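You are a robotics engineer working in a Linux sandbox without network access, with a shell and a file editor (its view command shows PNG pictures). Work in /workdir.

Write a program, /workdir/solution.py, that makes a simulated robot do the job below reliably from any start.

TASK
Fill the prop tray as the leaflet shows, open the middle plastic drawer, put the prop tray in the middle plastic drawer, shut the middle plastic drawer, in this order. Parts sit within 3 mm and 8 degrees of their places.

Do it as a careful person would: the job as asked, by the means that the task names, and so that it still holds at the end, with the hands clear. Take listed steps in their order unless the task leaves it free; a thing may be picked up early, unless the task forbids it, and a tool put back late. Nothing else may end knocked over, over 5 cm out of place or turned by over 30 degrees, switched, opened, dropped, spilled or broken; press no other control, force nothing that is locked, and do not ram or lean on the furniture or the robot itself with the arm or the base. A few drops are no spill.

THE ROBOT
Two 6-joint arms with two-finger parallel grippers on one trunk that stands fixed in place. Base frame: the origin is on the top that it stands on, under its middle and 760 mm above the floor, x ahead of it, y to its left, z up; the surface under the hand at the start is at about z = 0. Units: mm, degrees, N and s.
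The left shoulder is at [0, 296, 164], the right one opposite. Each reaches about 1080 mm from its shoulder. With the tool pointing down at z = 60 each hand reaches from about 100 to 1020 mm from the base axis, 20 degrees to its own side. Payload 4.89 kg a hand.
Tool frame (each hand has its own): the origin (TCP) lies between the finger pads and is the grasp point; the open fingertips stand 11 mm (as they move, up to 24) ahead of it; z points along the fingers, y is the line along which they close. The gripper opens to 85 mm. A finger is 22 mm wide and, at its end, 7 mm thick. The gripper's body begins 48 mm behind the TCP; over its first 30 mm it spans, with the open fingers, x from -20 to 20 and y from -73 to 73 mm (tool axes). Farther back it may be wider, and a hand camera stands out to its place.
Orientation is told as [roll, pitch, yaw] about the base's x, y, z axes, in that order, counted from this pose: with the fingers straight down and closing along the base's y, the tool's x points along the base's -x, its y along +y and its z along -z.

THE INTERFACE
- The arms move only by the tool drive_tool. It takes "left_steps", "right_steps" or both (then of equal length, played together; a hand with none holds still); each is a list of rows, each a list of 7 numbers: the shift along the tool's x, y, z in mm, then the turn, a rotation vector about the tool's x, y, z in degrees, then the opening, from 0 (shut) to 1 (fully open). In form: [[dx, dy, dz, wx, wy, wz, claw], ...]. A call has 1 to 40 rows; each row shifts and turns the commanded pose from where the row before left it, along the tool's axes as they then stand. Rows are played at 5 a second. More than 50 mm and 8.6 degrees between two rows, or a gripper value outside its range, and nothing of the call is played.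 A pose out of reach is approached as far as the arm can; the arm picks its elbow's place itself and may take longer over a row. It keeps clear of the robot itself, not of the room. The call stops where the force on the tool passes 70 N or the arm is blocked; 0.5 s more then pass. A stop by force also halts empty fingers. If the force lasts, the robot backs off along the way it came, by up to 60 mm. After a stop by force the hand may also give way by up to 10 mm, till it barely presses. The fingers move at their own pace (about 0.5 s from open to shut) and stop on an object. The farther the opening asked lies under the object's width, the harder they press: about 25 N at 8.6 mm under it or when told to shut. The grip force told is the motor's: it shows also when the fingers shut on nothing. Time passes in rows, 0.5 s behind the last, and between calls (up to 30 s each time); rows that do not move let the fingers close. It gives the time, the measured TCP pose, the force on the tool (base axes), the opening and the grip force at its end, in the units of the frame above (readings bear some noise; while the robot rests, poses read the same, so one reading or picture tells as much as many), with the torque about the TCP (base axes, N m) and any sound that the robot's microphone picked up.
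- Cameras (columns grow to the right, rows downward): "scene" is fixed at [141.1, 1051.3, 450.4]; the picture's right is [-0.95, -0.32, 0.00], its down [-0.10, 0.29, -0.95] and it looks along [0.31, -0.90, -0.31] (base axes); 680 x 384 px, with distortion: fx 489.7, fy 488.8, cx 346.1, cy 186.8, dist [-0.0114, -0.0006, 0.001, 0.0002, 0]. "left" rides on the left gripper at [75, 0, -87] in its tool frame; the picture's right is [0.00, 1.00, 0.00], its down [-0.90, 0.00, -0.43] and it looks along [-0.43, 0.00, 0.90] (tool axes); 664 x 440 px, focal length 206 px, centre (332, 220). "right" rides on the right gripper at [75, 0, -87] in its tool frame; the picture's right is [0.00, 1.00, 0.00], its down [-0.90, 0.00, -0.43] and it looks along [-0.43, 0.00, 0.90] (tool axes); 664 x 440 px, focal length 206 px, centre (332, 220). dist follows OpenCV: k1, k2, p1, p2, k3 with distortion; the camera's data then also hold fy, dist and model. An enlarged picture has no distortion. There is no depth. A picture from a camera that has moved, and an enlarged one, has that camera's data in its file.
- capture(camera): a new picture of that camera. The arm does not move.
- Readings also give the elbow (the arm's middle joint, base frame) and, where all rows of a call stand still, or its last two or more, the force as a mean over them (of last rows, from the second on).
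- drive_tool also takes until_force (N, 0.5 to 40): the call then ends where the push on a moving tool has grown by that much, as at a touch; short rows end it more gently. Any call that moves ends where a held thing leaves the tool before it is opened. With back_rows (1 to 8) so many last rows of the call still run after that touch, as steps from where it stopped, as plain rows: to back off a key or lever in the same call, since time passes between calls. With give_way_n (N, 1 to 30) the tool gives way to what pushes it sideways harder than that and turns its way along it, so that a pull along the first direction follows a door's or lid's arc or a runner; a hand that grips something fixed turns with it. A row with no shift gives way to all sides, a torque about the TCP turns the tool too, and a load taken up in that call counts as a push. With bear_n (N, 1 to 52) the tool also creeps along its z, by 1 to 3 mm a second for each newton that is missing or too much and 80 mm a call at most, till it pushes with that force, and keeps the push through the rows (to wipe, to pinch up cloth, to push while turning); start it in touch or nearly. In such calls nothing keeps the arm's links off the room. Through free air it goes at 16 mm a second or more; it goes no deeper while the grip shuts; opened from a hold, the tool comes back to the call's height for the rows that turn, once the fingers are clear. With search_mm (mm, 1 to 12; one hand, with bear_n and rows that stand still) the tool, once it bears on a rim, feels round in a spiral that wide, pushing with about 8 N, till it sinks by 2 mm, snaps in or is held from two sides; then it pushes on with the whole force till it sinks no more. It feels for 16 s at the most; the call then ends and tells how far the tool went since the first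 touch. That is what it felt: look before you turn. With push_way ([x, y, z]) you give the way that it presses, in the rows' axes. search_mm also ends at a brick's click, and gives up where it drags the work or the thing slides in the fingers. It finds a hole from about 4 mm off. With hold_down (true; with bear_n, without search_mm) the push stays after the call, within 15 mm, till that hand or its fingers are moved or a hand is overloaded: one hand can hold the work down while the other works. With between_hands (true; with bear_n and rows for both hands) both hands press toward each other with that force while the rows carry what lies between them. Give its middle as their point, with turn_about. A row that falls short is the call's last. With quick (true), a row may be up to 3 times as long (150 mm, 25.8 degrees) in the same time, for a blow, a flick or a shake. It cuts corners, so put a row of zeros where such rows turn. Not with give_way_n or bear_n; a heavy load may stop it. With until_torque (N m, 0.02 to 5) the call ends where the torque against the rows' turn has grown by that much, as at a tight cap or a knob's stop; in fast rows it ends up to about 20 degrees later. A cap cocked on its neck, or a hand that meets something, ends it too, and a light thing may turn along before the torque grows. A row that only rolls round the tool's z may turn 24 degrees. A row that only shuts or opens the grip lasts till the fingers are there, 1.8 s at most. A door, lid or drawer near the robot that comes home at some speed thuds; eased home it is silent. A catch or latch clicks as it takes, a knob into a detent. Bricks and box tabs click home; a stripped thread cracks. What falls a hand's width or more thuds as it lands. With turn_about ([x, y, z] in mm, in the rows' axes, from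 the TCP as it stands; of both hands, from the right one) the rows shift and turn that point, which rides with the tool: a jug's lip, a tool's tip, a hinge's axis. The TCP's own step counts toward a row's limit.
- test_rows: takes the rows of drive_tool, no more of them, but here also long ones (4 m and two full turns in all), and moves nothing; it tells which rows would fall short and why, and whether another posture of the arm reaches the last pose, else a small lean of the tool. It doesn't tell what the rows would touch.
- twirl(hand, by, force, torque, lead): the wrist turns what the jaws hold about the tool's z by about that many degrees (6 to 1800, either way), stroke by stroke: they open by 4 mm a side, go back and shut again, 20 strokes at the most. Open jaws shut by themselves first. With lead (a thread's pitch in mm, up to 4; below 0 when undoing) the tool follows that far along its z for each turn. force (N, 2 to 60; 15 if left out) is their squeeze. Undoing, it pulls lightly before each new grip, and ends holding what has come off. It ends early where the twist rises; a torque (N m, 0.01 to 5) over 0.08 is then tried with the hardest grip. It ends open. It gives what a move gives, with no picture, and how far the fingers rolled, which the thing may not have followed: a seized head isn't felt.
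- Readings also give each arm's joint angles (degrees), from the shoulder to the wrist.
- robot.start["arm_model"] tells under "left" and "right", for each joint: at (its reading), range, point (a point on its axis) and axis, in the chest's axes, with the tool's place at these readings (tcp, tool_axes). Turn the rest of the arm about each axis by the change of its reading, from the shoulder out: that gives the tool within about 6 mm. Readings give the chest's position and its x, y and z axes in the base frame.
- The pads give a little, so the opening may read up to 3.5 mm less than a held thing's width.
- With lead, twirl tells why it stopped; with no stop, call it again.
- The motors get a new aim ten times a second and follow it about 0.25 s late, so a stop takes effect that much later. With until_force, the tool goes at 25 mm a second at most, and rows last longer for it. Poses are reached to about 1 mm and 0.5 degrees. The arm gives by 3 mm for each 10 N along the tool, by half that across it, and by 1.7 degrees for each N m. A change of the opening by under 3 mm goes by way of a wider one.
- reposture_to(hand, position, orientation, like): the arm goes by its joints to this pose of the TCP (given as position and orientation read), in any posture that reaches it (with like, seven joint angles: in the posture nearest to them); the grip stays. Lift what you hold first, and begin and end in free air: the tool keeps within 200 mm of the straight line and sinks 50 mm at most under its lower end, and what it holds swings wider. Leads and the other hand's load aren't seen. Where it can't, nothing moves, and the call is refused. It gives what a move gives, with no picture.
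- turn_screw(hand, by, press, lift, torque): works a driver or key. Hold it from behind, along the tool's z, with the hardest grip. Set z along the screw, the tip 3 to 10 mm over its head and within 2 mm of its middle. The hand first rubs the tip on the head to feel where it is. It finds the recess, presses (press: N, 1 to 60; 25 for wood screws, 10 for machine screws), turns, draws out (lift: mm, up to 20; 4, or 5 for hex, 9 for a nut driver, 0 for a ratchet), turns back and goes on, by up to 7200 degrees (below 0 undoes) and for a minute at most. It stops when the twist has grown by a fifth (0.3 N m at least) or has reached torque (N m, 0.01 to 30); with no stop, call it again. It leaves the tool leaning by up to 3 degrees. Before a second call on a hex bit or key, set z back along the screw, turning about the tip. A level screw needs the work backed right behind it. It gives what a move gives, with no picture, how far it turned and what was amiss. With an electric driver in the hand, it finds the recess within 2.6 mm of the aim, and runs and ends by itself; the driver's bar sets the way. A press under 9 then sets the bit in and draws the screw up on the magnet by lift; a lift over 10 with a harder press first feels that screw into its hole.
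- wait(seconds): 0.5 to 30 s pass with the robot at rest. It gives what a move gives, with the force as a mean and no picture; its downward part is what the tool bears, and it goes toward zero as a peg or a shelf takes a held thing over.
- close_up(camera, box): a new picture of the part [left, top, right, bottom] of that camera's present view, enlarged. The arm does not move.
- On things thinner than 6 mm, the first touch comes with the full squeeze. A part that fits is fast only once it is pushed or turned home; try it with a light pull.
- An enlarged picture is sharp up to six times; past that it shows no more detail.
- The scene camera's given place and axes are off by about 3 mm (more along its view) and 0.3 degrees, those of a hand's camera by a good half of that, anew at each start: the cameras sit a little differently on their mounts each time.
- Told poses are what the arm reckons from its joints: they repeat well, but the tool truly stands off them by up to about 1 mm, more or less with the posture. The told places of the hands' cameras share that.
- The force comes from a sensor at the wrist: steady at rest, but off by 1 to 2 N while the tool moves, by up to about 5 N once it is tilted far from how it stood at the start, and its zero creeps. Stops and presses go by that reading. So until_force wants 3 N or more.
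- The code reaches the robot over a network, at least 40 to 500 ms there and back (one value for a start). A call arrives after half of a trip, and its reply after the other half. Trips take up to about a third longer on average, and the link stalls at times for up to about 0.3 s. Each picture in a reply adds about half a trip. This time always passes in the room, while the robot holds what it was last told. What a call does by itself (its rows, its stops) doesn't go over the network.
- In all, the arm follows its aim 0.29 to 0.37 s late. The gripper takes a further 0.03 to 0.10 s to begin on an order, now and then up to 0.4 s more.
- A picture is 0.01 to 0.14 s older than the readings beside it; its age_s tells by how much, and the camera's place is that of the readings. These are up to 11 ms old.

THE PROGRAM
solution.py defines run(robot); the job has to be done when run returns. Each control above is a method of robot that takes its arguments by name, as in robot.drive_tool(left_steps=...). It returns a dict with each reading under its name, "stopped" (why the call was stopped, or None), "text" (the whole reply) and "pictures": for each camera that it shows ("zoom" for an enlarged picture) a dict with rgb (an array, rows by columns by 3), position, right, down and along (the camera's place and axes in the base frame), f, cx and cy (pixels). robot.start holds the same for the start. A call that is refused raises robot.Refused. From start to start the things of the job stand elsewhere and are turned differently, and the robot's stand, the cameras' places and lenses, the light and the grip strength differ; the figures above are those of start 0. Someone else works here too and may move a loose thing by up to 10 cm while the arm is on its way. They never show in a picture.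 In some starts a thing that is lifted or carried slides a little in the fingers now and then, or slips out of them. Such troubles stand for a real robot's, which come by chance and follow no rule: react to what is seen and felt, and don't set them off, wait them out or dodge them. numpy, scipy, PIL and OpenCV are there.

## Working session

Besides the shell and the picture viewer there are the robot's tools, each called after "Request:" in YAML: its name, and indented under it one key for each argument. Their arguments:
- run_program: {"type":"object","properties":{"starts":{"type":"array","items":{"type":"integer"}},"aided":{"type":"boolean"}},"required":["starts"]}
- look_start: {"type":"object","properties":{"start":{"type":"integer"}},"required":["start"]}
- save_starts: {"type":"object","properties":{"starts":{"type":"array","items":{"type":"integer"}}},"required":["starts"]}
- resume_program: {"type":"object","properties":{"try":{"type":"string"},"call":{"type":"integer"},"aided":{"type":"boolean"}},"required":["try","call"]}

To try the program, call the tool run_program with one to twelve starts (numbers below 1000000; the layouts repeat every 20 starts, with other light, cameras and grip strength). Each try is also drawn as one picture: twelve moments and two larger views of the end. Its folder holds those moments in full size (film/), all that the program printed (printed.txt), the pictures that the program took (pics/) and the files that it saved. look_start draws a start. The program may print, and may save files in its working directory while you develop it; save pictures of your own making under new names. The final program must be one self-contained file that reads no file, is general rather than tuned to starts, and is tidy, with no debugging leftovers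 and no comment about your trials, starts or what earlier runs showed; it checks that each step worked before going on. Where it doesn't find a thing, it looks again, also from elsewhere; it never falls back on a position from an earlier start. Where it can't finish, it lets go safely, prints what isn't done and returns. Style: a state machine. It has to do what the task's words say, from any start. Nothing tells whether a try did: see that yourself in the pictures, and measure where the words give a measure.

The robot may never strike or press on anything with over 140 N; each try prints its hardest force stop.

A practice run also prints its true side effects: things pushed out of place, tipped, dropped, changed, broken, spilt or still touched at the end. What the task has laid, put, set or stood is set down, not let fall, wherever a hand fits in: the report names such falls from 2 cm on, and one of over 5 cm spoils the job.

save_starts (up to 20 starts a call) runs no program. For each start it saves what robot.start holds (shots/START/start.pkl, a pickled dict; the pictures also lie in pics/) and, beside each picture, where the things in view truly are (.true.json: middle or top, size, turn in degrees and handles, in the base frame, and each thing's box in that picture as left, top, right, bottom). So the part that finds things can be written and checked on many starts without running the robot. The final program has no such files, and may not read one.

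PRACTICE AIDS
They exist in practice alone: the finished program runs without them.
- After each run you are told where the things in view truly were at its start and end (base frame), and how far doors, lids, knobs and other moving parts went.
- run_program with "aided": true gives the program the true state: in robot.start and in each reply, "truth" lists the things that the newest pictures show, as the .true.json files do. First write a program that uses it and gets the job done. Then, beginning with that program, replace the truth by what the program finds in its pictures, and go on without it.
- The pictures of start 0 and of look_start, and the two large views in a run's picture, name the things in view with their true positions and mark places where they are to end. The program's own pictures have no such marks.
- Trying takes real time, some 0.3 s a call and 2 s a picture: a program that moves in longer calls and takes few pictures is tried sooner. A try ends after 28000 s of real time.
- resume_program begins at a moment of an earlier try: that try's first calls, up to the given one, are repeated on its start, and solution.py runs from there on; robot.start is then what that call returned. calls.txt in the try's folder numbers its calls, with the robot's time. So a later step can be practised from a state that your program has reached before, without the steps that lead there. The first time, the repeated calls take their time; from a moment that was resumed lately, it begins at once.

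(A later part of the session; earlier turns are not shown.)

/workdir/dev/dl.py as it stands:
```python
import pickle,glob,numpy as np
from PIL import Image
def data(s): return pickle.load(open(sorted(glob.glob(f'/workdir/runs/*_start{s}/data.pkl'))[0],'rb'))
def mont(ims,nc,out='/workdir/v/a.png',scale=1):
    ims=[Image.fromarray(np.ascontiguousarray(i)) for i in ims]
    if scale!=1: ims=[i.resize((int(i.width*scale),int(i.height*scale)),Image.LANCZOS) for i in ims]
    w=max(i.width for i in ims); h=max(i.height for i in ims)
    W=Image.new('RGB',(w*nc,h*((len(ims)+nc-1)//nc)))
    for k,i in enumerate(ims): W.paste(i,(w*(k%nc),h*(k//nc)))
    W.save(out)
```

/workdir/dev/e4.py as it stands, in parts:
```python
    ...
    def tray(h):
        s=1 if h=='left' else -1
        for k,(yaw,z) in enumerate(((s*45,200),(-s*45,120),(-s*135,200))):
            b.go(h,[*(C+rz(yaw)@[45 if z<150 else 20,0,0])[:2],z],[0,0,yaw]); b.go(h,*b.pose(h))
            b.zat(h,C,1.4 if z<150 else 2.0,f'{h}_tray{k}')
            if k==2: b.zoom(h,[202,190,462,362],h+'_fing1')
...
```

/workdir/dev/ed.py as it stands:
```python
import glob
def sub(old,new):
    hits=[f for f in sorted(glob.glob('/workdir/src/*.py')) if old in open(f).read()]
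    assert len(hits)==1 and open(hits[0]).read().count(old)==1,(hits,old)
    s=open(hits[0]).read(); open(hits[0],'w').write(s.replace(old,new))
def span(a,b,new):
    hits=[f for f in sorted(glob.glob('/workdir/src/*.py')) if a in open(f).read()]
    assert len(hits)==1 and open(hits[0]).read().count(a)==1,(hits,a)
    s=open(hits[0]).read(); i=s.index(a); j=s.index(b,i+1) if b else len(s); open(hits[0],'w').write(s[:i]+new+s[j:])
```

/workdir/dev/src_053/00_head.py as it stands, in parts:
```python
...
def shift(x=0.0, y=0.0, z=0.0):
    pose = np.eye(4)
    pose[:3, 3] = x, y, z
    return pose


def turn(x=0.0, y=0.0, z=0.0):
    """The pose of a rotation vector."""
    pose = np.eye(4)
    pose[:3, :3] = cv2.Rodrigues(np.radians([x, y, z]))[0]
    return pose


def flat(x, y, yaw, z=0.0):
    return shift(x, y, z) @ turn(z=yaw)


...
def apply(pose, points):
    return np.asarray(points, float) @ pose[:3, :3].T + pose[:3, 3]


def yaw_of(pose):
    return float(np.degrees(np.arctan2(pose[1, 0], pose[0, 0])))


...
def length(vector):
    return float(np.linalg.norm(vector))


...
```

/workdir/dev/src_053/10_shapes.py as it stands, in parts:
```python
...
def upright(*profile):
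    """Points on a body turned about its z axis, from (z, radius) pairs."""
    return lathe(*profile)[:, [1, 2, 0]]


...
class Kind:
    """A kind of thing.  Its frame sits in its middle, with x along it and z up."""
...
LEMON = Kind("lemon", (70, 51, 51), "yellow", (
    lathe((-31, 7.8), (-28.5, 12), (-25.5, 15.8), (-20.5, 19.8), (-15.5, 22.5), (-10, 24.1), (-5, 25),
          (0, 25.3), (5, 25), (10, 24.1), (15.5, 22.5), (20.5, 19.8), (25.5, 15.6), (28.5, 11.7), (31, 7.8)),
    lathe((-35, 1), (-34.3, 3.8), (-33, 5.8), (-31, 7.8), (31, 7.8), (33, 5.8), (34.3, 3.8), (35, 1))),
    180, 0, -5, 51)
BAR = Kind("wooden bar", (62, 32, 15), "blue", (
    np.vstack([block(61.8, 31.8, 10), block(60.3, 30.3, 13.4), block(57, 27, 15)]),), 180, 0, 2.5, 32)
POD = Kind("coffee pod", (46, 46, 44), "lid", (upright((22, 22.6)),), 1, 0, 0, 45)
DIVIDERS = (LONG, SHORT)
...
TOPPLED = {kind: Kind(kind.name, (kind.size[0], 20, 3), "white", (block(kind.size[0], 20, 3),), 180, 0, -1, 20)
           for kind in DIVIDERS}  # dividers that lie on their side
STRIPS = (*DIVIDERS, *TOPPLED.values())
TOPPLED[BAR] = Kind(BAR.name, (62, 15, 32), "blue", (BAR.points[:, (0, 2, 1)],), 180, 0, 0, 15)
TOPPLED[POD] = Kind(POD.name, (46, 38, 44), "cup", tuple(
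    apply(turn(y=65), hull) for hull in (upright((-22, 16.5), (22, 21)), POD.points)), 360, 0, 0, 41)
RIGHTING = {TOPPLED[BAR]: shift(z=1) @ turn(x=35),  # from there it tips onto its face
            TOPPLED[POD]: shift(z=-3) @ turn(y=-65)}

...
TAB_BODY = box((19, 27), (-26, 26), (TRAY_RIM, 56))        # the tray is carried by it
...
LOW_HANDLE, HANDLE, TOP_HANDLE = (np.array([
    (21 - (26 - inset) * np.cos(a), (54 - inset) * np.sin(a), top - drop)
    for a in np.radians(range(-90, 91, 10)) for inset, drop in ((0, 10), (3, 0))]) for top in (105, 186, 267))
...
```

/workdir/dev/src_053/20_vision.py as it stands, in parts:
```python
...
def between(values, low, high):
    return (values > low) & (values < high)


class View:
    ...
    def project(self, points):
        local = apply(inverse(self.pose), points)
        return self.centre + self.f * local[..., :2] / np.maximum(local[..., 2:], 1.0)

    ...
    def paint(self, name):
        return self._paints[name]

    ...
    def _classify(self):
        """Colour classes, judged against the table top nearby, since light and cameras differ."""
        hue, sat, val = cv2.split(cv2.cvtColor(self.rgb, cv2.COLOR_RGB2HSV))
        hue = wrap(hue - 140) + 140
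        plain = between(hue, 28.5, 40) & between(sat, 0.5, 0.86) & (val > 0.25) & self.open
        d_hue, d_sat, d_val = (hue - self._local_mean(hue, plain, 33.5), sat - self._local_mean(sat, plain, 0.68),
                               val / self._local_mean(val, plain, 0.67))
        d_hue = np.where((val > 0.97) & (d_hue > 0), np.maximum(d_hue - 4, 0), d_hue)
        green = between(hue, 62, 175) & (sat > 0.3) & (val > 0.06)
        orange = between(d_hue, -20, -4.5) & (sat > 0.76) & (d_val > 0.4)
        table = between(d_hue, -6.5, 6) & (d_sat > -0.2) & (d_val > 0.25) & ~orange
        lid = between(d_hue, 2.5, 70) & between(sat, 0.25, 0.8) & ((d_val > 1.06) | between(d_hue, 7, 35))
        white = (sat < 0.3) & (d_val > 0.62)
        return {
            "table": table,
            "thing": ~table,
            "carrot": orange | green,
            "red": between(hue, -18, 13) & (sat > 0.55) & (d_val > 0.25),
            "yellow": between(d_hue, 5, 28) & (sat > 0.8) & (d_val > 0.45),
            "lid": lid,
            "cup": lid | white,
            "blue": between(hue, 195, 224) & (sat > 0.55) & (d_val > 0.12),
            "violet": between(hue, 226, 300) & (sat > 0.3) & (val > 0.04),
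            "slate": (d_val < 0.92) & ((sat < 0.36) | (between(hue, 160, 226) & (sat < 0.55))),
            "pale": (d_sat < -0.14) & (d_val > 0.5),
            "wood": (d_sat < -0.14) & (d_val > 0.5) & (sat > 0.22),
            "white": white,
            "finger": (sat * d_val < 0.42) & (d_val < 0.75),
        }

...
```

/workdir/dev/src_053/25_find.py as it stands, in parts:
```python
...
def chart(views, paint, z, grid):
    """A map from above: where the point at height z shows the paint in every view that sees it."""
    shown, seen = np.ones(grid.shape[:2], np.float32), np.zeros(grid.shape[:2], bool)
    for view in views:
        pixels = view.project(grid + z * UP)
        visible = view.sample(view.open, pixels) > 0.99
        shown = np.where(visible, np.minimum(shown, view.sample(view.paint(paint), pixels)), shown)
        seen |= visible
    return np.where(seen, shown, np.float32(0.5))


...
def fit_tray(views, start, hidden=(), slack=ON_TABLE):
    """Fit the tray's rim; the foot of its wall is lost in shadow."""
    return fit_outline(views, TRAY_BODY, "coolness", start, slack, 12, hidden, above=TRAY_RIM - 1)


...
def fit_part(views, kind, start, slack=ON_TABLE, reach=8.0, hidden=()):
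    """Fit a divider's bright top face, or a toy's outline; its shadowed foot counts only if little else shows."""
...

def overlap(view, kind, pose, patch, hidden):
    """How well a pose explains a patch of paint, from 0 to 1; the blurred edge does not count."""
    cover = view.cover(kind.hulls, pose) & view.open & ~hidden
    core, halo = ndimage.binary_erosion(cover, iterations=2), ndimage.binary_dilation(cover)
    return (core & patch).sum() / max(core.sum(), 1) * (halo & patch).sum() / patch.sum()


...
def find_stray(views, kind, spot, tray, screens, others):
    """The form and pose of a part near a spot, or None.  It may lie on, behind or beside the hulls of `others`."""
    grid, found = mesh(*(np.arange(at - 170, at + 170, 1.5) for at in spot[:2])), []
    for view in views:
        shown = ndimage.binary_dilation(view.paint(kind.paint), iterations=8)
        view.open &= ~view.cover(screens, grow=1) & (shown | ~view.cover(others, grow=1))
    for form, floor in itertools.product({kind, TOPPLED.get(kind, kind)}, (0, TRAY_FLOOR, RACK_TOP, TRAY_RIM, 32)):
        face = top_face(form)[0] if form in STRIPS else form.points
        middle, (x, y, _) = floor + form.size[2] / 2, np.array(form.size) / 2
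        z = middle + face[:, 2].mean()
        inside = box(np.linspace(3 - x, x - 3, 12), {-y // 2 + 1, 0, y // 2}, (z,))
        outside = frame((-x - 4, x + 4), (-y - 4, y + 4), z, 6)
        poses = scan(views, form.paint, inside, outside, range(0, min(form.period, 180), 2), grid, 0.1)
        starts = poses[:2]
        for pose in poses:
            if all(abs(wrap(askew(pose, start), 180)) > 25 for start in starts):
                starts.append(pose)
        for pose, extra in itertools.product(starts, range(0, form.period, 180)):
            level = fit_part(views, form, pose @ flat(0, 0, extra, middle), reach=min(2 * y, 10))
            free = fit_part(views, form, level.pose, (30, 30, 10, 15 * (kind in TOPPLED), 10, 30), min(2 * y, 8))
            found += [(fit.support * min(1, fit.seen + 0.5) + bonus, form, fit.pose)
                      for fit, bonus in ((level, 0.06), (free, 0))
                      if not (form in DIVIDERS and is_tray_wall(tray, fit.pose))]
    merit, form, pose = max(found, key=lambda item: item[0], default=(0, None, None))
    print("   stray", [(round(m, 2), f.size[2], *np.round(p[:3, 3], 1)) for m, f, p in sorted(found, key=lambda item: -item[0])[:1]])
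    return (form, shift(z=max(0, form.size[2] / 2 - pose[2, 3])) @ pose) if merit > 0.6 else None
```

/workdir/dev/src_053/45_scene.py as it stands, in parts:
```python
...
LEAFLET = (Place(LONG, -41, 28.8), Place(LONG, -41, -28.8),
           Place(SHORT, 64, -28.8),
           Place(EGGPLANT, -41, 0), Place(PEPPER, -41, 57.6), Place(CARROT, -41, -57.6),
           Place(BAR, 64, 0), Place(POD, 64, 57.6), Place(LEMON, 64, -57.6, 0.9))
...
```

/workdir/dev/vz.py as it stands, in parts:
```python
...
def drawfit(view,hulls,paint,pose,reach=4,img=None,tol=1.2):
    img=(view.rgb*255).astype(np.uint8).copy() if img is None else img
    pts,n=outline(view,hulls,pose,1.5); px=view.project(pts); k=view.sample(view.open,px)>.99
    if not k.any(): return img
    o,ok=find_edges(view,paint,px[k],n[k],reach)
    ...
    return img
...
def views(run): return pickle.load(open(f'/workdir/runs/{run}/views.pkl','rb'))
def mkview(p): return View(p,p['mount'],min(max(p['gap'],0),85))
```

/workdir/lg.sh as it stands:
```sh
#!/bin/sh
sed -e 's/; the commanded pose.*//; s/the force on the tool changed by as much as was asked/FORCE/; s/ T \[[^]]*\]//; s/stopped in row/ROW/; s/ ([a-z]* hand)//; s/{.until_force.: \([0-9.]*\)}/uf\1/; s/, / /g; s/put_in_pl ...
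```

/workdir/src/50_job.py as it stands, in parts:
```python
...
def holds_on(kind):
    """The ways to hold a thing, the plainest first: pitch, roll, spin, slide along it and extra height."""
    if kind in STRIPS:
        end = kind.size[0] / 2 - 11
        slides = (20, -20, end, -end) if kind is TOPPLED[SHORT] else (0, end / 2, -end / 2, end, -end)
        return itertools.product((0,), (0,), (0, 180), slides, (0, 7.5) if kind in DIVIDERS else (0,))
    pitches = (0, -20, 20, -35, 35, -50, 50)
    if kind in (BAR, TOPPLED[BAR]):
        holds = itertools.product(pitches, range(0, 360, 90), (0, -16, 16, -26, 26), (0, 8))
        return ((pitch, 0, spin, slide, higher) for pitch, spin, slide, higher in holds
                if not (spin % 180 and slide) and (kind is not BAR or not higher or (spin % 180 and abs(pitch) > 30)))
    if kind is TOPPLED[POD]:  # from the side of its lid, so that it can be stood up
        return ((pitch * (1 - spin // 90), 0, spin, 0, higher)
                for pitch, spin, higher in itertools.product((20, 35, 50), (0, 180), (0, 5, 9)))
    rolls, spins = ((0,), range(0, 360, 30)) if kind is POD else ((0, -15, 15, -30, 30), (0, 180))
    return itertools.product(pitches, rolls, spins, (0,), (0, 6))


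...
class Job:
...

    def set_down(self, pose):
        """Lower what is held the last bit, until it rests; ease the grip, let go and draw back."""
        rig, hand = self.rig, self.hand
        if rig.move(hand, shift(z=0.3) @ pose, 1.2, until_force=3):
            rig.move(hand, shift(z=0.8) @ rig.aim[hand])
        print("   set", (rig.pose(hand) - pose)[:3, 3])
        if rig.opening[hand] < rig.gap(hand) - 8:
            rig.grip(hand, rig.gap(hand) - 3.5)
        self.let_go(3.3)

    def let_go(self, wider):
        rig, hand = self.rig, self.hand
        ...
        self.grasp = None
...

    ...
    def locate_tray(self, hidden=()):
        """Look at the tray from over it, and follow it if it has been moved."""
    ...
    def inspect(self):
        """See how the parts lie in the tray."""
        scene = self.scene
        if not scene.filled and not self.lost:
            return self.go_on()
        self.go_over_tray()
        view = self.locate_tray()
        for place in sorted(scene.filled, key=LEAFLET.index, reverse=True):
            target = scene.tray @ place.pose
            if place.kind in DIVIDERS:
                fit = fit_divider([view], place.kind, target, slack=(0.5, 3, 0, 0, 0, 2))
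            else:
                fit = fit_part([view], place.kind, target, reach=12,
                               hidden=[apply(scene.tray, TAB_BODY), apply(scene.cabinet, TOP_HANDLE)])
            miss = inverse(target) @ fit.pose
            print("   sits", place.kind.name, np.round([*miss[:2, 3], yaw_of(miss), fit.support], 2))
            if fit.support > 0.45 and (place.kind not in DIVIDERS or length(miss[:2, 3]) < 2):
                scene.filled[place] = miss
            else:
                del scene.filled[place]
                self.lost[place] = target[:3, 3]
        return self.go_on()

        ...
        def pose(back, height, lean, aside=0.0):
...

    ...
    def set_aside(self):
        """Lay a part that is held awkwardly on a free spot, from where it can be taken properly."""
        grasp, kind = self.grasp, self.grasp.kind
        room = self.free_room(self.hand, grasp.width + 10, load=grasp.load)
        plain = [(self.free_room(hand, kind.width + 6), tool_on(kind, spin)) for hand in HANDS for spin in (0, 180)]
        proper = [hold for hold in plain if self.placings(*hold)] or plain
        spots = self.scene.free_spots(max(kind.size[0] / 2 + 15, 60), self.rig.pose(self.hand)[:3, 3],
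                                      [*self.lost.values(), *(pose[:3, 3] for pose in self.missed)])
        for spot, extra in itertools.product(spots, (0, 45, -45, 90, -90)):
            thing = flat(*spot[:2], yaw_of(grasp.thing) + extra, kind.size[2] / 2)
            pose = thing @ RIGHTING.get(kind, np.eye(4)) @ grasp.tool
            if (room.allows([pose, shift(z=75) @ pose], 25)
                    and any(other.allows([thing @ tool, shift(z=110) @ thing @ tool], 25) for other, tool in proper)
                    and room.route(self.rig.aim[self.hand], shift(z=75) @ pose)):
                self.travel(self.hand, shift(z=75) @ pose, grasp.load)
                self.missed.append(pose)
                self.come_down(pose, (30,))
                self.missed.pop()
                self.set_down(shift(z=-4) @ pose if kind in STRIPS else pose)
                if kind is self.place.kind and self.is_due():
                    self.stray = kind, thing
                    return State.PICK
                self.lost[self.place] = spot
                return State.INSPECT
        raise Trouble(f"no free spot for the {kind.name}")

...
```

View /workdir/v/a.png

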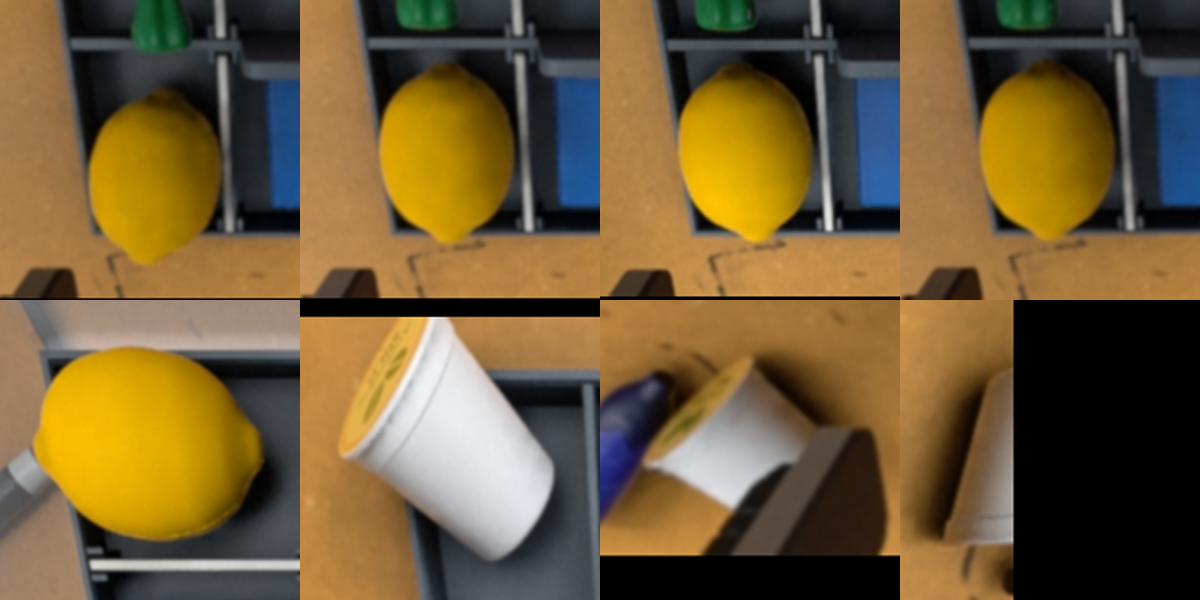

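```bash
cd /workdir && sed -n 175,225p src/20_vision.py; cat > /tmp/a.py <<'E'
exec(open('/workdir/dev/vz.py').read())
from multiprocessing import Pool
def one(run):
    V=views(run); out=[]
    for n,p in V.items():
        if p['who'].endswith('inspect/locate_tray') and 8 in (p.get('filled') or []):
            v=mkview(p); tray=fit_tray([v],p['tray']).pose; pl=LEAFLET[8]; target=tray@pl.pose
            hid=[apply(tray,TAB_BODY)]
            a=fit_part([v],pl.kind,target,reach=12,hidden=hid)
            b=max((fit_part([v],pl.kind,a.pose@turn(y=k),(30,30,0,0,30,30),hidden=hid) for k in (0,-20,20)),key=lambda f:f.support)
            out.append(f"{n}:{a.support:.2f}/{b.support:.2f}/{np.degrees(np.arcsin(b.pose[2,0])):.0f}")
    return run,out
import glob
runs=[f.split('/')[1] for f in sorted(glob.glob('runs/05[34]*/views.pkl')+glob.glob('runs/040*/views.pkl'))]
for r,o in Pool(6).map(one,runs): print(r,*o)
E
python3 /tmp/a.py
```

```text
    """
    scale = np.array(slack, float) * (1, 1, 1, *np.radians([1, 1, 1]))
    usable = [view.open & ~view.cover(hidden, grow=2) for view in views]
    pose, total, support, seen = start, np.zeros(6), 0.0, 0.0
    for span in np.geomspace(reach, 1.5 * within, 5).repeat(2):
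        slopes, misses, weights, good, visible, count = [], [], [], 0, 0, 0
        for view, mask in zip(views, usable):
            points, normals = outline(view, hulls, pose)
            pixels = view.project(points)
            count += len(points)
            keep = np.minimum(view.sample(mask, pixels - 4 * normals), view.sample(mask, pixels + 4 * normals)) > 0.99
            keep &= apply(inverse(pose), points)[:, 2] > above
            if not keep.any():
                continue
            points, normals, pixels = points[keep], normals[keep], pixels[keep]
            local = apply(inverse(view.pose), points)
            grain = np.maximum(local[:, 2], 20) / view.f
            offsets, found = find_edges(view, paint, pixels, normals, max(span / np.median(grain), 2.5))
            found &= view.sample(mask, pixels + (offsets[:, None] + 2) * normals) > 0.99
            outward = np.column_stack([normals, -np.sum(normals * local[:, :2], axis=1) / (grain * view.f)])
            outward = outward @ view.pose[:3, :3].T @ pose[:3, :3]
            miss = offsets * grain
            slopes.append(np.hstack([outward, np.cross(apply(inverse(pose), points), outward)]) * scale)
            misses.append(miss)
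            weights.append(found / (1 + (miss / np.maximum(span / 3, 0.7 * grain)) ** 2) ** 2 / (0.3 + grain ** 2))
            good += np.sum(found & (np.abs(miss) < np.maximum(within, 1.2 * grain)))
            visible += len(points)
        if visible < 8:
            return Fit(pose, 0.0, 0.0)
        slopes, misses, weights = np.vstack(slopes), np.hstack(misses), np.hstack(weights)
        step = np.linalg.solve((slopes.T * weights) @ slopes + np.eye(6), (slopes.T * weights) @ misses - total)
        total += step
        pose = pose @ shift(*(step * scale)[:3]) @ turn(*np.degrees(step * scale)[3:])
        support, seen = good / visible, visible / count
    return Fit(pose, float(support), float(seen))


FINGER_BOX = [202, 190, 462, 362]  # the part of a hand camera's view that shows the open fingers


def fit_mount(picture):
    """Where a camera truly sits on its tool, from a picture of the open fingers."""
    view = View(picture)
    backs = [box((-8, 16), (side * 49, side * 70), (-2, -30)) for side in (-1, 1)]
    view.open = ~view.cover(backs, view.tool)
    view.open[int(view.project(apply(view.tool, (0, 0, -18)))[1]):] = False
    fit = fit_outline([view], finger_pads(FULL_GAP), "finger", view.tool, (3, 3, 3, 0, 0, 0.3), 5, within=0.3)
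    return Fit(inverse(fit.pose) @ view.pose, fit.support, fit.seen)


040_start54 209:1.00/1.00/-2 245:0.97/0.97/1
040_start55 235:1.00/1.00/-2 269:0.97/0.97/1
040_start56 228:1.00/1.00/2 242:1.00/1.00/3 255:1.00/1.00/4 294:0.86/0.87/-0
040_start57 238:1.00/1.00/0 252:1.00/1.00/0 287:0.97/0.97/-0
040_start58 224:1.00/1.00/-0 259:0.89/0.91/0
040_start59 240:1.00/1.00/-2 275:0.99/1.00/-1
053_start78 223:1.00/1.00/3 265:1.00/1.00/1 278:1.00/1.00/1 298:1.00/1.00/1 321:0.93/0.93/0
053_start79 251:1.00/1.00/1 265:1.00/1.00/2 278:1.00/1.00/1 319:1.00/1.00/-0 329:1.00/1.00/1 339:1.00/1.00/1 352:1.00/1.00/-0 365:1.00/1.00/-1 388:0.99/1.00/1 401:1.00/1.00/1
053_start80 213:1.00/1.00/5 255:1.00/1.00/-1 268:1.00/1.00/-0 281:1.00/1.00/-1 294:1.00/1.00/-0 307:1.00/1.00/-0 329:0.91/0.91/-1
053_start81 211:0.90/0.90/-1 224:0.95/0.96/-2 265:1.00/1.00/-1 275:1.00/1.00/-1 288:0.99/0.99/-2 301:0.99/0.99/-1 314:0.98/0.98/-3 327:0.98/0.99/-1 349:0.94/0.92/-1
053_start82
053_start83 210:1.00/1.00/1 253:1.00/1.00/-0 266:1.00/1.00/0 279:1.00/1.00/-0 292:1.00/1.00/2 326:1.00/1.00/2 348:0.96/0.97/-0
054_start102 273:0.94/0.95/-1 286:0.88/0.89/-1 320:0.87/0.88/0
054_start82 303:1.00/1.00/2 337:0.99/0.99/1
054_start84 319:1.00/1.00/-3 356:0.92/0.91/1
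054_start85 252:1.00/1.00/1 286:0.95/0.98/27
054_start86 239:0.91/0.93/-2 279:0.80/0.90/16 293:0.74/0.82/23 323:0.82/0.89/19 333:0.86/0.93/10 346:0.88/0.94/31 369:0.82/0.90/16 382:0.74/0.84/22 395:0.81/0.82/18 405:0.82/0.85/15 418:0.81/0.90/14 434:0.88/0.91/32 447:0.76/0.82/17 464:0.86/0.91/29 477:0.92/0.94/28 494:0.85/0.92/30 504:0.87/0.91/29 517:0.91/0.96/28 529:0.92/0.97/28 542:0.79/0.83/16 560:0.85/0.91/31 573:0.77/0.81/15 590:0.84/0.89/29 614:0.93/1.00/26 640:0.71/0.83/15 653:0.78/0.82/11 676:0.99/0.98/1 686:0.98/0.98/0
054_start87 211:1.00/1.00/-2 248:0.96/0.96/1
```

```bash
cd /workdir && cat dev/known.py dev/e23.py; cat > /tmp/e.py <<'E'
exec(open('/workdir/dev/ed.py').read())
sub('''"cup": lid | white,''','''"cup": lid | white | (between(d_hue, 1.5, 70) & (d_sat > 0.04)),''')
E
python3 /tmp/e.py; cat > /tmp/a.py <<'E'
exec(open('/workdir/dev/vz.py').read())
ims=[];ms=[]
for run,ns,pos in (('054_start84',(202,204,216,257),(338,43,20)),('054_start86',(473,513),(353,-112,20))):
    V=views(run)
    for n in ns:
        v=mkview(V[n]); px=v.project(np.array([pos],float))[0]; r=int(v.f*55/length(v.pose[:3,3]-pos))
        hsv=cv2.cvtColor(v.rgb,cv2.COLOR_RGB2HSV)
        row=[]
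        for im in ((v.rgb*255).astype(np.uint8),np.dstack([v.paint('cup')*255]*3).astype(np.uint8),np.dstack([np.clip((hsv[...,0]-28)*14,0,255)]*3).astype(np.uint8),np.dstack([np.clip((hsv[...,1]-.55)*600,0,255)]*3).astype(np.uint8)):
            im=cv2.copyMakeBorder(im,r,r,r,r,cv2.BORDER_CONSTANT)
            x,y=px.astype(int); row.append(cv2.resize(im[y:y+2*r,x:x+2*r],(200,200),interpolation=cv2.INTER_CUBIC))
        ims.append(np.vstack(row))
cv2.imwrite('v/a.png',np.hstack(ims)[...,::-1])
E
python3 /tmp/a.py
```

```text
import sys,pickle
V=pickle.load(open(f'/workdir/runs/{sys.argv[1]}/views.pkl','rb')); p=V[max(k for k in V if k<=int(sys.argv[2]))]
print('KNOWN =',[p[k].tolist() for k in ('tray','cabinet','leaflet')])
def experiment(job):
    """resumed after the tray has slipped"""
    job.hand = min(HANDS, key=lambda h: job.rig.pose(h)[2, 3]); job.rig.opening[job.hand] = job.rig.gap(job.hand)
    job.place = LEAFLET[-1]; job.scene.filled = {p: np.eye(4) for p in LEAFLET}; job.scene.drawer_out = 205.0
    job.scene.tray, job.scene.cabinet, job.scene.leaflet = (np.array(p) for p in KNOWN)
    job.run(State.RECOVER)
```

View /workdir/v/a.png

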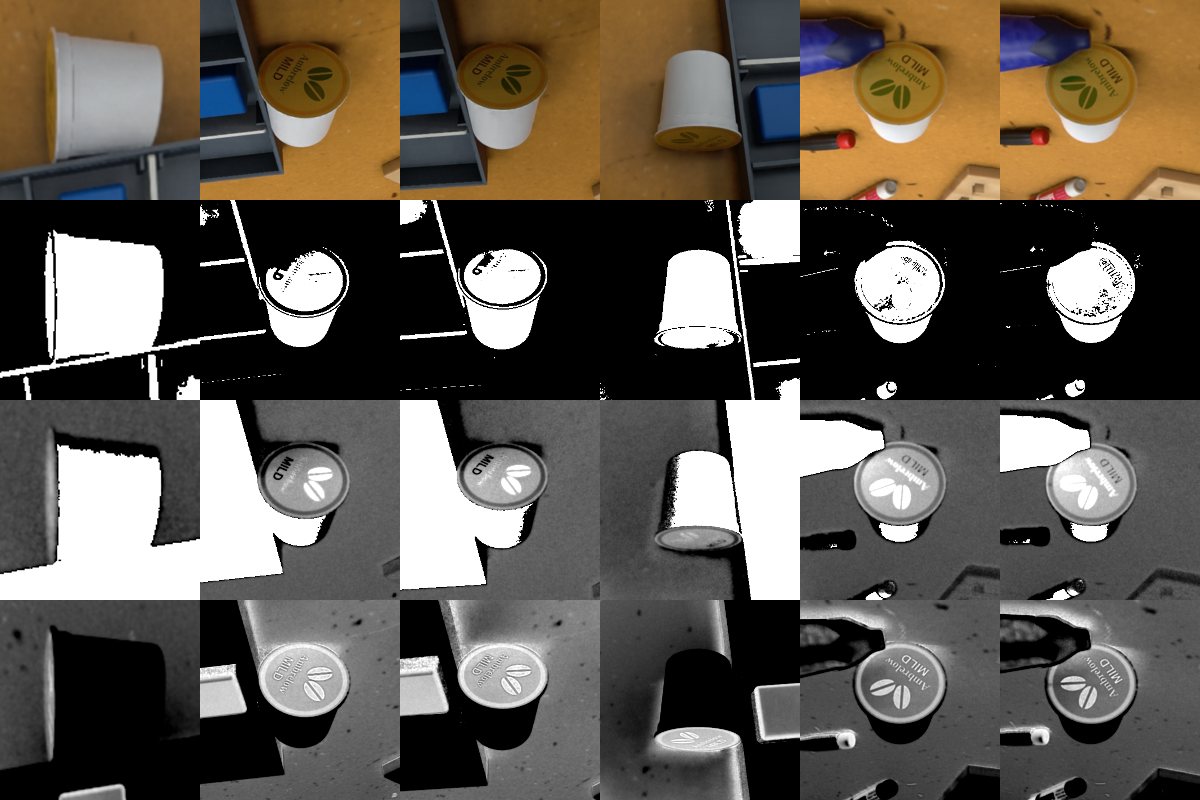

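```bash
cd /workdir && cat > /tmp/e.py <<'E'
exec(open('/workdir/dev/ed.py').read())
sub('''"cup": lid | white | (between(d_hue, 1.5, 70) & (d_sat > 0.04)),''','''"cup": white | between(d_hue, 3, 70) | (between(d_hue, -1, 3) & (d_sat > 0.07)),''')
sub('''TOPPLED[POD] = Kind(POD.name, (46, 38, 44), "cup", tuple(
    apply(turn(y=65), hull) for hull in (upright((-22, 16.5), (22, 21)), POD.points)), 360, 0, 0, 41)''',
'''TOPPLED[POD] = Kind(POD.name, (46, 38, 40), "cup", tuple(
    apply(turn(y=83), hull) for hull in (upright((-22, 16.5), (22, 21)), POD.points)), 360, 0, 0, 41)''')
sub("TOPPLED[POD]: shift(z=-3) @ turn(y=-65)}","TOPPLED[POD]: shift(z=-1) @ turn(y=-83)}")
sub("itertools.product((20, 35, 50), (0, 180), (0, 5, 9))","itertools.product((35, 45, 55, 25), (0, 180), (0, 5, 9))")
E
python3 /tmp/e.py; cat dev/strays.py; for r in "054_start86 346 369" "054_start86 590 614" "054_start84 248 272"; do set -- $r; ./lg.sh $1 170 | grep -v '^     off' | sed -n "/^#$2 /,/^#$3 /p" | grep -E 'pick/grip|set_aside|set \[|pick/feel'; done
```

```text
exec(open('/workdir/dev/vz.py').read())
import glob,os,re,sys
from multiprocessing import Pool
def one(r):
    try: V=views(r)
    except Exception: return []
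    res=[]; ns=[]
    for l in open(f'/workdir/runs/{r}/log.txt'):
        m=re.match(r'#(\d+) pic \S*search\b(?!/)',l)
        if m: ns.append(int(m[1]))
        if l.startswith('   stray') and len(ns)>=3:
            P=[V[n] for n in ns[-3:]]; p=P[-1]
            if p.get('rack') is None: continue
            kind=LEAFLET[p['place']].kind
            T={str(t):t for q in P for t in q['truth'] or [] if kind.name in t['name']}.values()
            vs=[mkview(q) for q in P]; spot=np.mean([v.pose[:3,3] for v in vs],0)
            T=sorted(T,key=lambda t:length(t['centre'][:2]-spot[:2]))
            if not T or length(T[0]['centre'][:2]-spot[:2])>170 or vs[0].tool[2,2]>-0.9: continue
            if len(sys.argv)>1 and sys.argv[1] not in kind.name: continue
            c=Scene(); c.cabinet,c.leaflet,c.tray,c.rack=p['cabinet'],p['leaflet'],p['tray'],p['rack']; c.spares=p['spares']
            c.filled={LEAFLET[i]:np.eye(4) for i in p['filled']}; c.stock={k:p['stock'].get(k.name,[]) for k in DIVIDERS}
            parts=[*c.settled_parts(),*((kind,apply(pose,kind.body)) for pose in c.spares)]
            screens=[*c.screens(),*(h for o,h in parts if o.paint==kind.paint)]
            s=find_stray(vs,kind,spot,c.tray,screens,[apply(c.tray,TAB_BODY),*(h for _,h in parts)])
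            old=[float(x) for x in re.sub(r'np.float64|[()\[\],]|stray',' ',l).split()]
            e=lambda c:min(length(np.array(t['centre'])-c) for t in T)
            t=min(T,key=lambda t:length(np.array(t['centre'])-s[1][:3,3])) if s else T[0]
            res.append(f"{r} #{ns[-1]} {kind.name} true {t['centre']} tilt {t['tilt']} old {old[:2]} {e(old[2:]) if old else -1:.1f} new "+(f"{s[0].size[2]} {e(s[1][:3,3]):.1f} tilt {np.degrees(np.arccos(min(1,s[1][2,2]))):.0f}" if s else "None"))
    return res
runs=sorted(os.path.basename(d) for d in glob.glob('/workdir/runs/04*_start*'))
with Pool(2) as P: R=sum(P.map(one,runs,1),[])
print('\n'.join(R))
#356 779.1 pick/feel_to r n8 uf5.0 [363.9 23.4 54.1] [-6.7 9.1 -16.4] F [0.8 0.3 1.6] gap 61.2 0.1 
#357 781.3 pick/grip r n2  [364.2 23.4 54.3] [-6.7 9.1 -16.4] F [1.0 0.3 1.9] gap 43.2 20.9 
#360 787.6 set_aside/travel r n11  [399.4 -56.5 110.1] [-0.4 -44.9 -13.8] F [-2.4 -0.1 -0.4] gap 39.5 20.7 
#361 790.6 set_aside/come_down/feel_to r n10 uf5.0 [399.0 -56.4 65.0] [-0.2 -45.1 -14.0] F [-2.3 0.3 -0.2] gap 39.5 20.8 
#362 794.8 set_aside/set_down r n25 uf3 [399.4 -56.2 48.9] [-0.2 -45.2 -14.0] F [-1.9 0.2 0.3] gap 39.5 20.8 ROW 16: FORCE
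#363 796.1 set_aside/set_down r n1  [399.3 -56.2 50.0] [-0.1 -45.2 -14.1] F [-2.0 -0.2 -0.7] gap 39.5 21.0 
   set [-0.05 -0.03 14.95]
#364 797.5 set_aside/set_down/grip r n2  [399.3 -56.2 50.0] [-0.1 -45.2 -14.1] F [-1.1 0.0 -0.9] gap 39.5 9.5 
#365 799.0 set_aside/set_down/let_go/grip r n2  [399.2 -56.2 50.0] [-0.1 -45.2 -14.1] F [-2.0 0.0 -0.5] gap 45.2 5.5 
#366 801.6 set_aside/set_down/let_go r n8  [365.3 -47.8 84.9] [-0.1 -45.2 -14.1] F [-1.9 -0.1 -1.4] gap 45.2 5.7 
#601 1450.3 pick/feel_to r n13 uf5.0 [331.7 -81.2 39.5] [8.3 36.9 -163.4] F [-1.0 -0.3 -1.2] gap 61.2 0.1 
#602 1452.5 pick/grip r n2  [331.8 -81.3 39.8] [8.2 37.2 -163.5] F [-1.0 -0.3 -1.3] gap 44.5 21.1 
#605 1461.2 set_aside/travel r n19  [234.1 -158.2 110.3] [0.1 -45.3 148.4] F [2.7 -0.7 2.5] gap 44.5 20.6 
#606 1464.2 set_aside/come_down/feel_to r n10 uf5.0 [233.7 -158.3 64.8] [0.1 -45.2 148.5] F [2.7 -0.7 2.7] gap 44.5 20.7 
#607 1469.5 set_aside/set_down r n25 uf3 [234.0 -158.3 41.0] [0.1 -45.2 148.5] F [3.0 -1.0 2.6] gap 44.5 20.4 ROW 23: FORCE
#608 1470.8 set_aside/set_down r n1  [233.7 -158.3 42.1] [0.1 -45.2 148.5] F [2.9 -1.3 2.4] gap 44.5 20.8 
   set [-0.01 -0.01  6.87]
#609 1472.1 set_aside/set_down/grip r n2  [233.8 -158.3 42.0] [0.1 -45.2 148.5] F [2.7 -1.2 2.4] gap 44.5 7.6 
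#610 1473.9 set_aside/set_down/let_go/grip r n2  [233.8 -158.3 42.0] [0.1 -45.2 148.4] F [2.4 -1.2 2.8] gap 48.5 0.1 
#611 1476.5 set_aside/set_down/let_go r n8  [264.0 -177.2 77.4] [0.1 -45.2 148.4] F [2.8 -0.8 2.4] gap 48.5 0.1 
#259 524.6 pick/feel_to r n11 uf5.0 [328.8 58.6 48.1] [8.1 38.2 138.9] F [-0.5 1.4 2.4] gap 61.2 0.0 
#260 526.5 pick/grip r n2  [329.1 58.6 48.5] [8.0 38.0 138.9] F [-1.7 1.9 4.7] gap 40.4 41.3 
#263 534.0 set_aside/travel r n18  [327.8 147.5 113.3] [0.1 -45.0 136.1] F [0.9 -3.3 -0.2] gap 40.0 41.1 
#264 536.5 set_aside/come_down/feel_to r n9 uf5.0 [327.4 147.9 68.5] [0.1 -44.9 136.1] F [1.2 -2.9 -0.5] gap 40.0 41.0 
#265 541.7 set_aside/set_down r n25 uf3 [328.2 147.9 43.6] [0.1 -45.0 136.1] F [1.4 -3.2 -0.3] gap 40.0 40.4 ROW 23: FORCE
#266 542.7 set_aside/set_down r n1  [327.9 147.8 44.6] [0.1 -44.9 136.1] F [1.0 -3.0 -0.5] gap 40.0 41.0 
   set [ 0.04 -0.05  5.95]
#267 543.8 set_aside/set_down/grip r n2  [327.9 147.8 44.5] [0.1 -44.9 136.1] F [1.3 -3.5 -0.7] gap 40.0 13.7 
#268 544.9 set_aside/set_down/let_go/grip r n2  [327.9 147.8 44.5] [0.1 -44.9 136.1] F [0.9 -3.0 -0.7] gap 43.2 0.1 
#269 547.2 set_aside/set_down/let_go r n8  [353.2 123.3 79.3] [0.1 -44.9 136.1] F [0.6 -3.0 -0.7] gap 43.2 0.0 
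```

```bash
cd /workdir && cat > /tmp/e.py <<'E'
exec(open('/workdir/dev/ed.py').read())
sub("def set_down(self, pose):","def set_down(self, pose, wider=3.3):")
sub("        self.let_go(3.3)\n","        self.let_go(wider)\n")
sub("self.set_down(shift(z=-4) @ pose if kind in STRIPS else pose)","self.set_down(shift(z=-4) @ pose if kind in STRIPS else pose, 12)")
sub('''            if fit.support > 0.45 and (place.kind not in DIVIDERS or length(miss[:2, 3]) < 2):
''','''            astray = (length(miss[:2, 3]) > 2 if place.kind in DIVIDERS else
                      place.kind is LEMON and not self.stowed and is_cocked(view, place.kind, fit, hidden))
            if fit.support > 0.45 and not astray:
''')
sub('''                fit = fit_part([view], place.kind, target, reach=12,
                               hidden=[apply(scene.tray, TAB_BODY), apply(scene.cabinet, TOP_HANDLE)])
''','''                fit = fit_part([view], place.kind, target, reach=12, hidden=hidden)
''')
sub('''        view = self.locate_tray()
        for place in sorted''','''        view = self.locate_tray()
        hidden = [apply(scene.tray, TAB_BODY), apply(scene.cabinet, TOP_HANDLE)]
        for place in sorted''')
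sub('''def overlap(view''','''def is_cocked(view, kind, level, hidden):
    """Whether a toy's outline is better explained with one end raised than by a level fit."""
    fit = max((fit_part([view], kind, level.pose @ turn(y=pitch), (30, 30, 0, 0, 30, 30), hidden=hidden)
               for pitch in (0, -20, 20)), key=lambda fit: fit.support)
    return abs(fit.pose[2, 0]) > 0.16 and fit.support > level.support + 0.02


def overlap(view''')
E
python3 /tmp/e.py; sed -i 's#runs/04\*_start\*#runs/0[45]*_start*#; s/Pool(2)/Pool(4)/' dev/strays.py; python3 dev/strays.py pod | grep -v '^   stray'; cat > /tmp/a.py <<'E'
exec(open('/workdir/dev/vz.py').read())
k=TOPPLED[POD]
for run,ns,pos in (('054_start84',(204,216,228,257),(338,43,-126,20)),('054_start86',(473,513,525),(354,-113,-73,20))):
    V=views(run)
    for n in ns:
        v=mkview(V[n]); f=fit_part([v],k,flat(*pos)); print(n,f.pose[:3,3],round(yaw_of(f.pose)),round(f.support,2))
E
python3 /tmp/a.py
```

```text
042_start70 #447 coffee pod true [496.0, -83.0, 20.0] tilt 83 old [0.48, 44.0] 129.0 new 40 4.0 tilt 0
052_start44 #23 coffee pod true [269.0, 73.0, 31.0] tilt 58 old [0.95, 44.0] 1.1 new 40 1.0 tilt 32
052_start44 #267 coffee pod true [355.0, 121.0, 22.0] tilt 0 old [1.02, 44.0] 1.5 new 44 1.4 tilt 0
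052_start44 #283 coffee pod true [414.0, 48.0, 22.0] tilt 0 old [1.03, 44.0] 1.3 new 44 1.3 tilt 0
053_start78 #284 coffee pod true [197.0, 4.0, 26.0] tilt 0 old [1.05, 44.0] 1.3 new 44 1.3 tilt 0
054_start84 #202 coffee pod true [338.0, 43.0, 20.0] tilt 83 old [0.71, 44.0] 3.8 new 40 0.7 tilt 0
054_start84 #214 coffee pod true [338.0, 43.0, 20.0] tilt 83 old [0.63, 44.0] 2.5 new 40 1.2 tilt 0
054_start84 #226 coffee pod true [338.0, 43.0, 20.0] tilt 83 old [0.83, 44.0] 2.3 new 40 1.1 tilt 0
054_start84 #238 coffee pod true [338.0, 43.0, 20.0] tilt 83 old [0.85, 44.0] 1.6 new 40 1.2 tilt 0
054_start84 #255 coffee pod true [339.0, 45.0, 20.0] tilt 83 old [0.78, 44.0] 1.8 new 40 1.9 tilt 31
054_start84 #279 coffee pod true [310.0, 166.0, 22.0] tilt 0 old [1.06, 44.0] 0.7 new 44 0.7 tilt 0
054_start86 #352 coffee pod true [361.0, 23.0, 31.0] tilt 55 old [0.9, 44.0] 1.9 new 40 2.0 tilt 36
054_start86 #424 coffee pod true [352.0, -110.0, 20.0] tilt 83 old [0.88, 44.0] 1.5 new 40 0.9 tilt 0
054_start86 #454 coffee pod true [352.0, -113.0, 20.0] tilt 83 old [0.86, 44.0] 1.8 new 40 2.6 tilt 18
054_start86 #470 coffee pod true [353.0, -112.0, 20.0] tilt 83 old [0.95, 44.0] 1.1 new 40 1.2 tilt 29
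054_start86 #483 coffee pod true [353.0, -112.0, 20.0] tilt 83 old [0.93, 44.0] 1.8 new 40 0.6 tilt 0
054_start86 #500 coffee pod true [357.0, -116.0, 20.0] tilt 83 old [0.89, 44.0] 2.2 new 40 2.2 tilt 13
054_start86 #510 coffee pod true [357.0, -116.0, 20.0] tilt 83 old [0.96, 44.0] 2.0 new 40 2.0 tilt 24
054_start86 #523 coffee pod true [357.0, -116.0, 20.0] tilt 83 old [0.94, 44.0] 1.8 new 40 1.0 tilt 0
054_start86 #548 coffee pod true [357.0, -116.0, 20.0] tilt 83 old [0.81, 44.0] 1.3 new 40 0.6 tilt 0
054_start86 #580 coffee pod true [356.0, -110.0, 20.0] tilt 83 old [0.91, 44.0] 1.7 new 40 0.7 tilt 0
054_start86 #596 coffee pod true [347.0, -79.0, 20.0] tilt 83 old [0.92, 44.0] 1.9 new 40 0.7 tilt 0
054_start86 #620 coffee pod true [221.0, -148.0, 22.0] tilt 0 old [1.03, 44.0] 2.1 new 44 2.0 tilt 0
204 [341.18  48.88  20.  ] -118 0.37
216 [338.23  44.53  20.  ] -127 0.23
228 [340.01  42.24  20.  ] -132 0.38
257 [339.23  44.12  20.  ] -129 0.36
473 [ 349.37 -113.75   20.  ] -67 0.28
513 [ 358.03 -115.38   20.  ] -71 0.18
525 [ 357.18 -114.01   20.  ] -64 0.19
```

```bash
cd /workdir && cat > /tmp/a.py <<'E'
exec(open('/workdir/dev/vz.py').read())
k=TOPPLED[POD]; ims=[]
for run,ns,pos in (('054_start84',(198,200,202,204,216,257),(338,43,-126,20)),('054_start86',(473,513),(354,-113,-73,20))):
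    V=views(run)
    for n in ns:
        v=mkview(V[n]); f=fit_part([v],k,flat(*pos)); print(n,f.pose[:3,3],round(yaw_of(f.pose)),round(f.support,2))
        im=drawfit(v,k.hulls,'cup',f.pose,8,tol=4)
        px=v.project(f.pose[None,:3,3])[0]; r=int(v.f*45/length(v.pose[:3,3]-f.pose[:3,3]))
        im=cv2.copyMakeBorder(im,r,r,r,r,cv2.BORDER_CONSTANT)
        x,y=px.astype(int); ims.append(cv2.resize(im[y:y+2*r,x:x+2*r],(300,300),interpolation=cv2.INTER_CUBIC))
cv2.imwrite('v/a.png',np.vstack([np.hstack(ims[:4]),np.hstack(ims[4:])])[...,::-1])
E
python3 /tmp/a.py
```

```text
198 [339.82  43.8   20.  ] -140 0.29
200 [339.76  44.41  20.  ] -124 0.32
202 [335.1   45.63  20.  ] -126 0.26
204 [341.18  48.88  20.  ] -118 0.37
216 [338.23  44.53  20.  ] -127 0.23
257 [339.23  44.12  20.  ] -129 0.36
473 [ 349.37 -113.75   20.  ] -67 0.28
513 [ 358.03 -115.38   20.  ] -71 0.18
```

View /workdir/v/a.png

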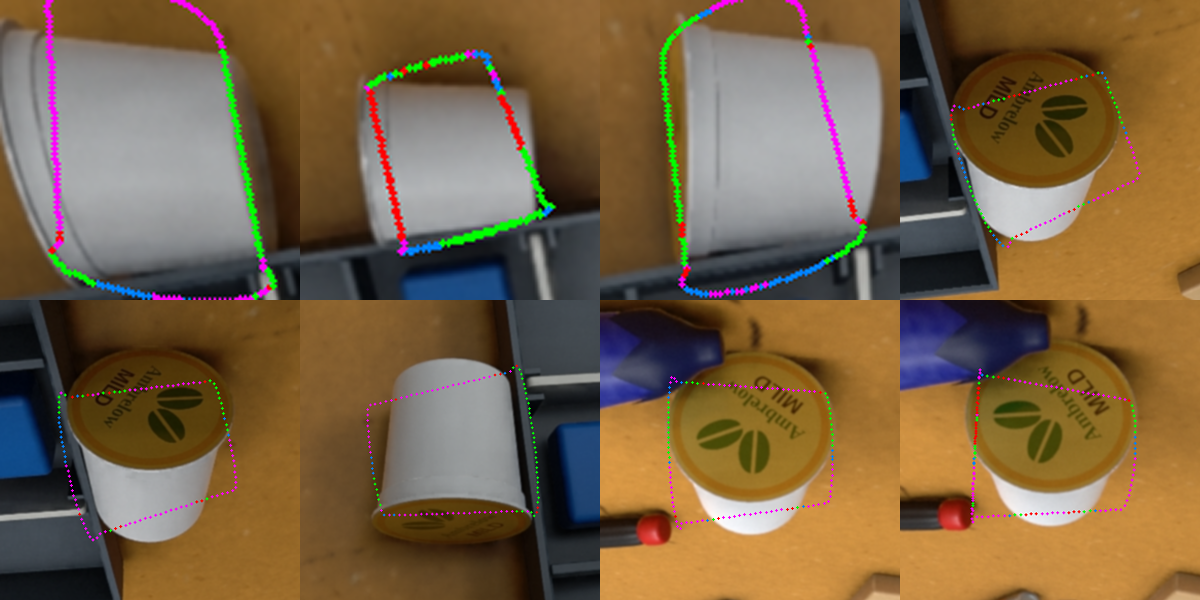

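```bash
cd /workdir && cat > /tmp/e.py <<'E'
exec(open('/workdir/dev/ed.py').read())
sub("            free = fit_part(views, form, level.pose, (30, 30, 10, 15 * (kind in TOPPLED), 10, 30), min(2 * y, 8))",
    "            free = fit_part(views, form, level.pose, (30, 30, 10, roll, 10, 30), min(2 * y, 8))")
sub('''    for view in views:
        shown = ndimage.binary_dilation''','''    roll = 15 if kind in (*DIVIDERS, BAR) else 0  # that of a round part does not show
    for view in views:
        shown = ndimage.binary_dilation''')
E
python3 /tmp/e.py; sed -i 's/f=fit_part(\[v\],k,flat(\*pos));/f=max((fit_part([v],k,flat(pos[0],pos[1],y,20)) for y in range(0,360,20)),key=lambda f:f.support);/' /tmp/a.py; python3 /tmp/a.py
```

```text
198 [338.38  43.28  20.  ] 132 0.86
200 [338.07  43.05  20.  ] 131 0.96
202 [339.22  43.36  20.  ] 134 0.82
204 [341.01  40.62  20.  ] 132 0.82
216 [340.48  41.3   20.  ] 132 0.88
257 [338.68  43.65  20.  ] 131 0.91
473 [ 355.06 -111.57   20.  ] -157 0.92
513 [ 357.3  -115.38   20.  ] -154 0.84
```

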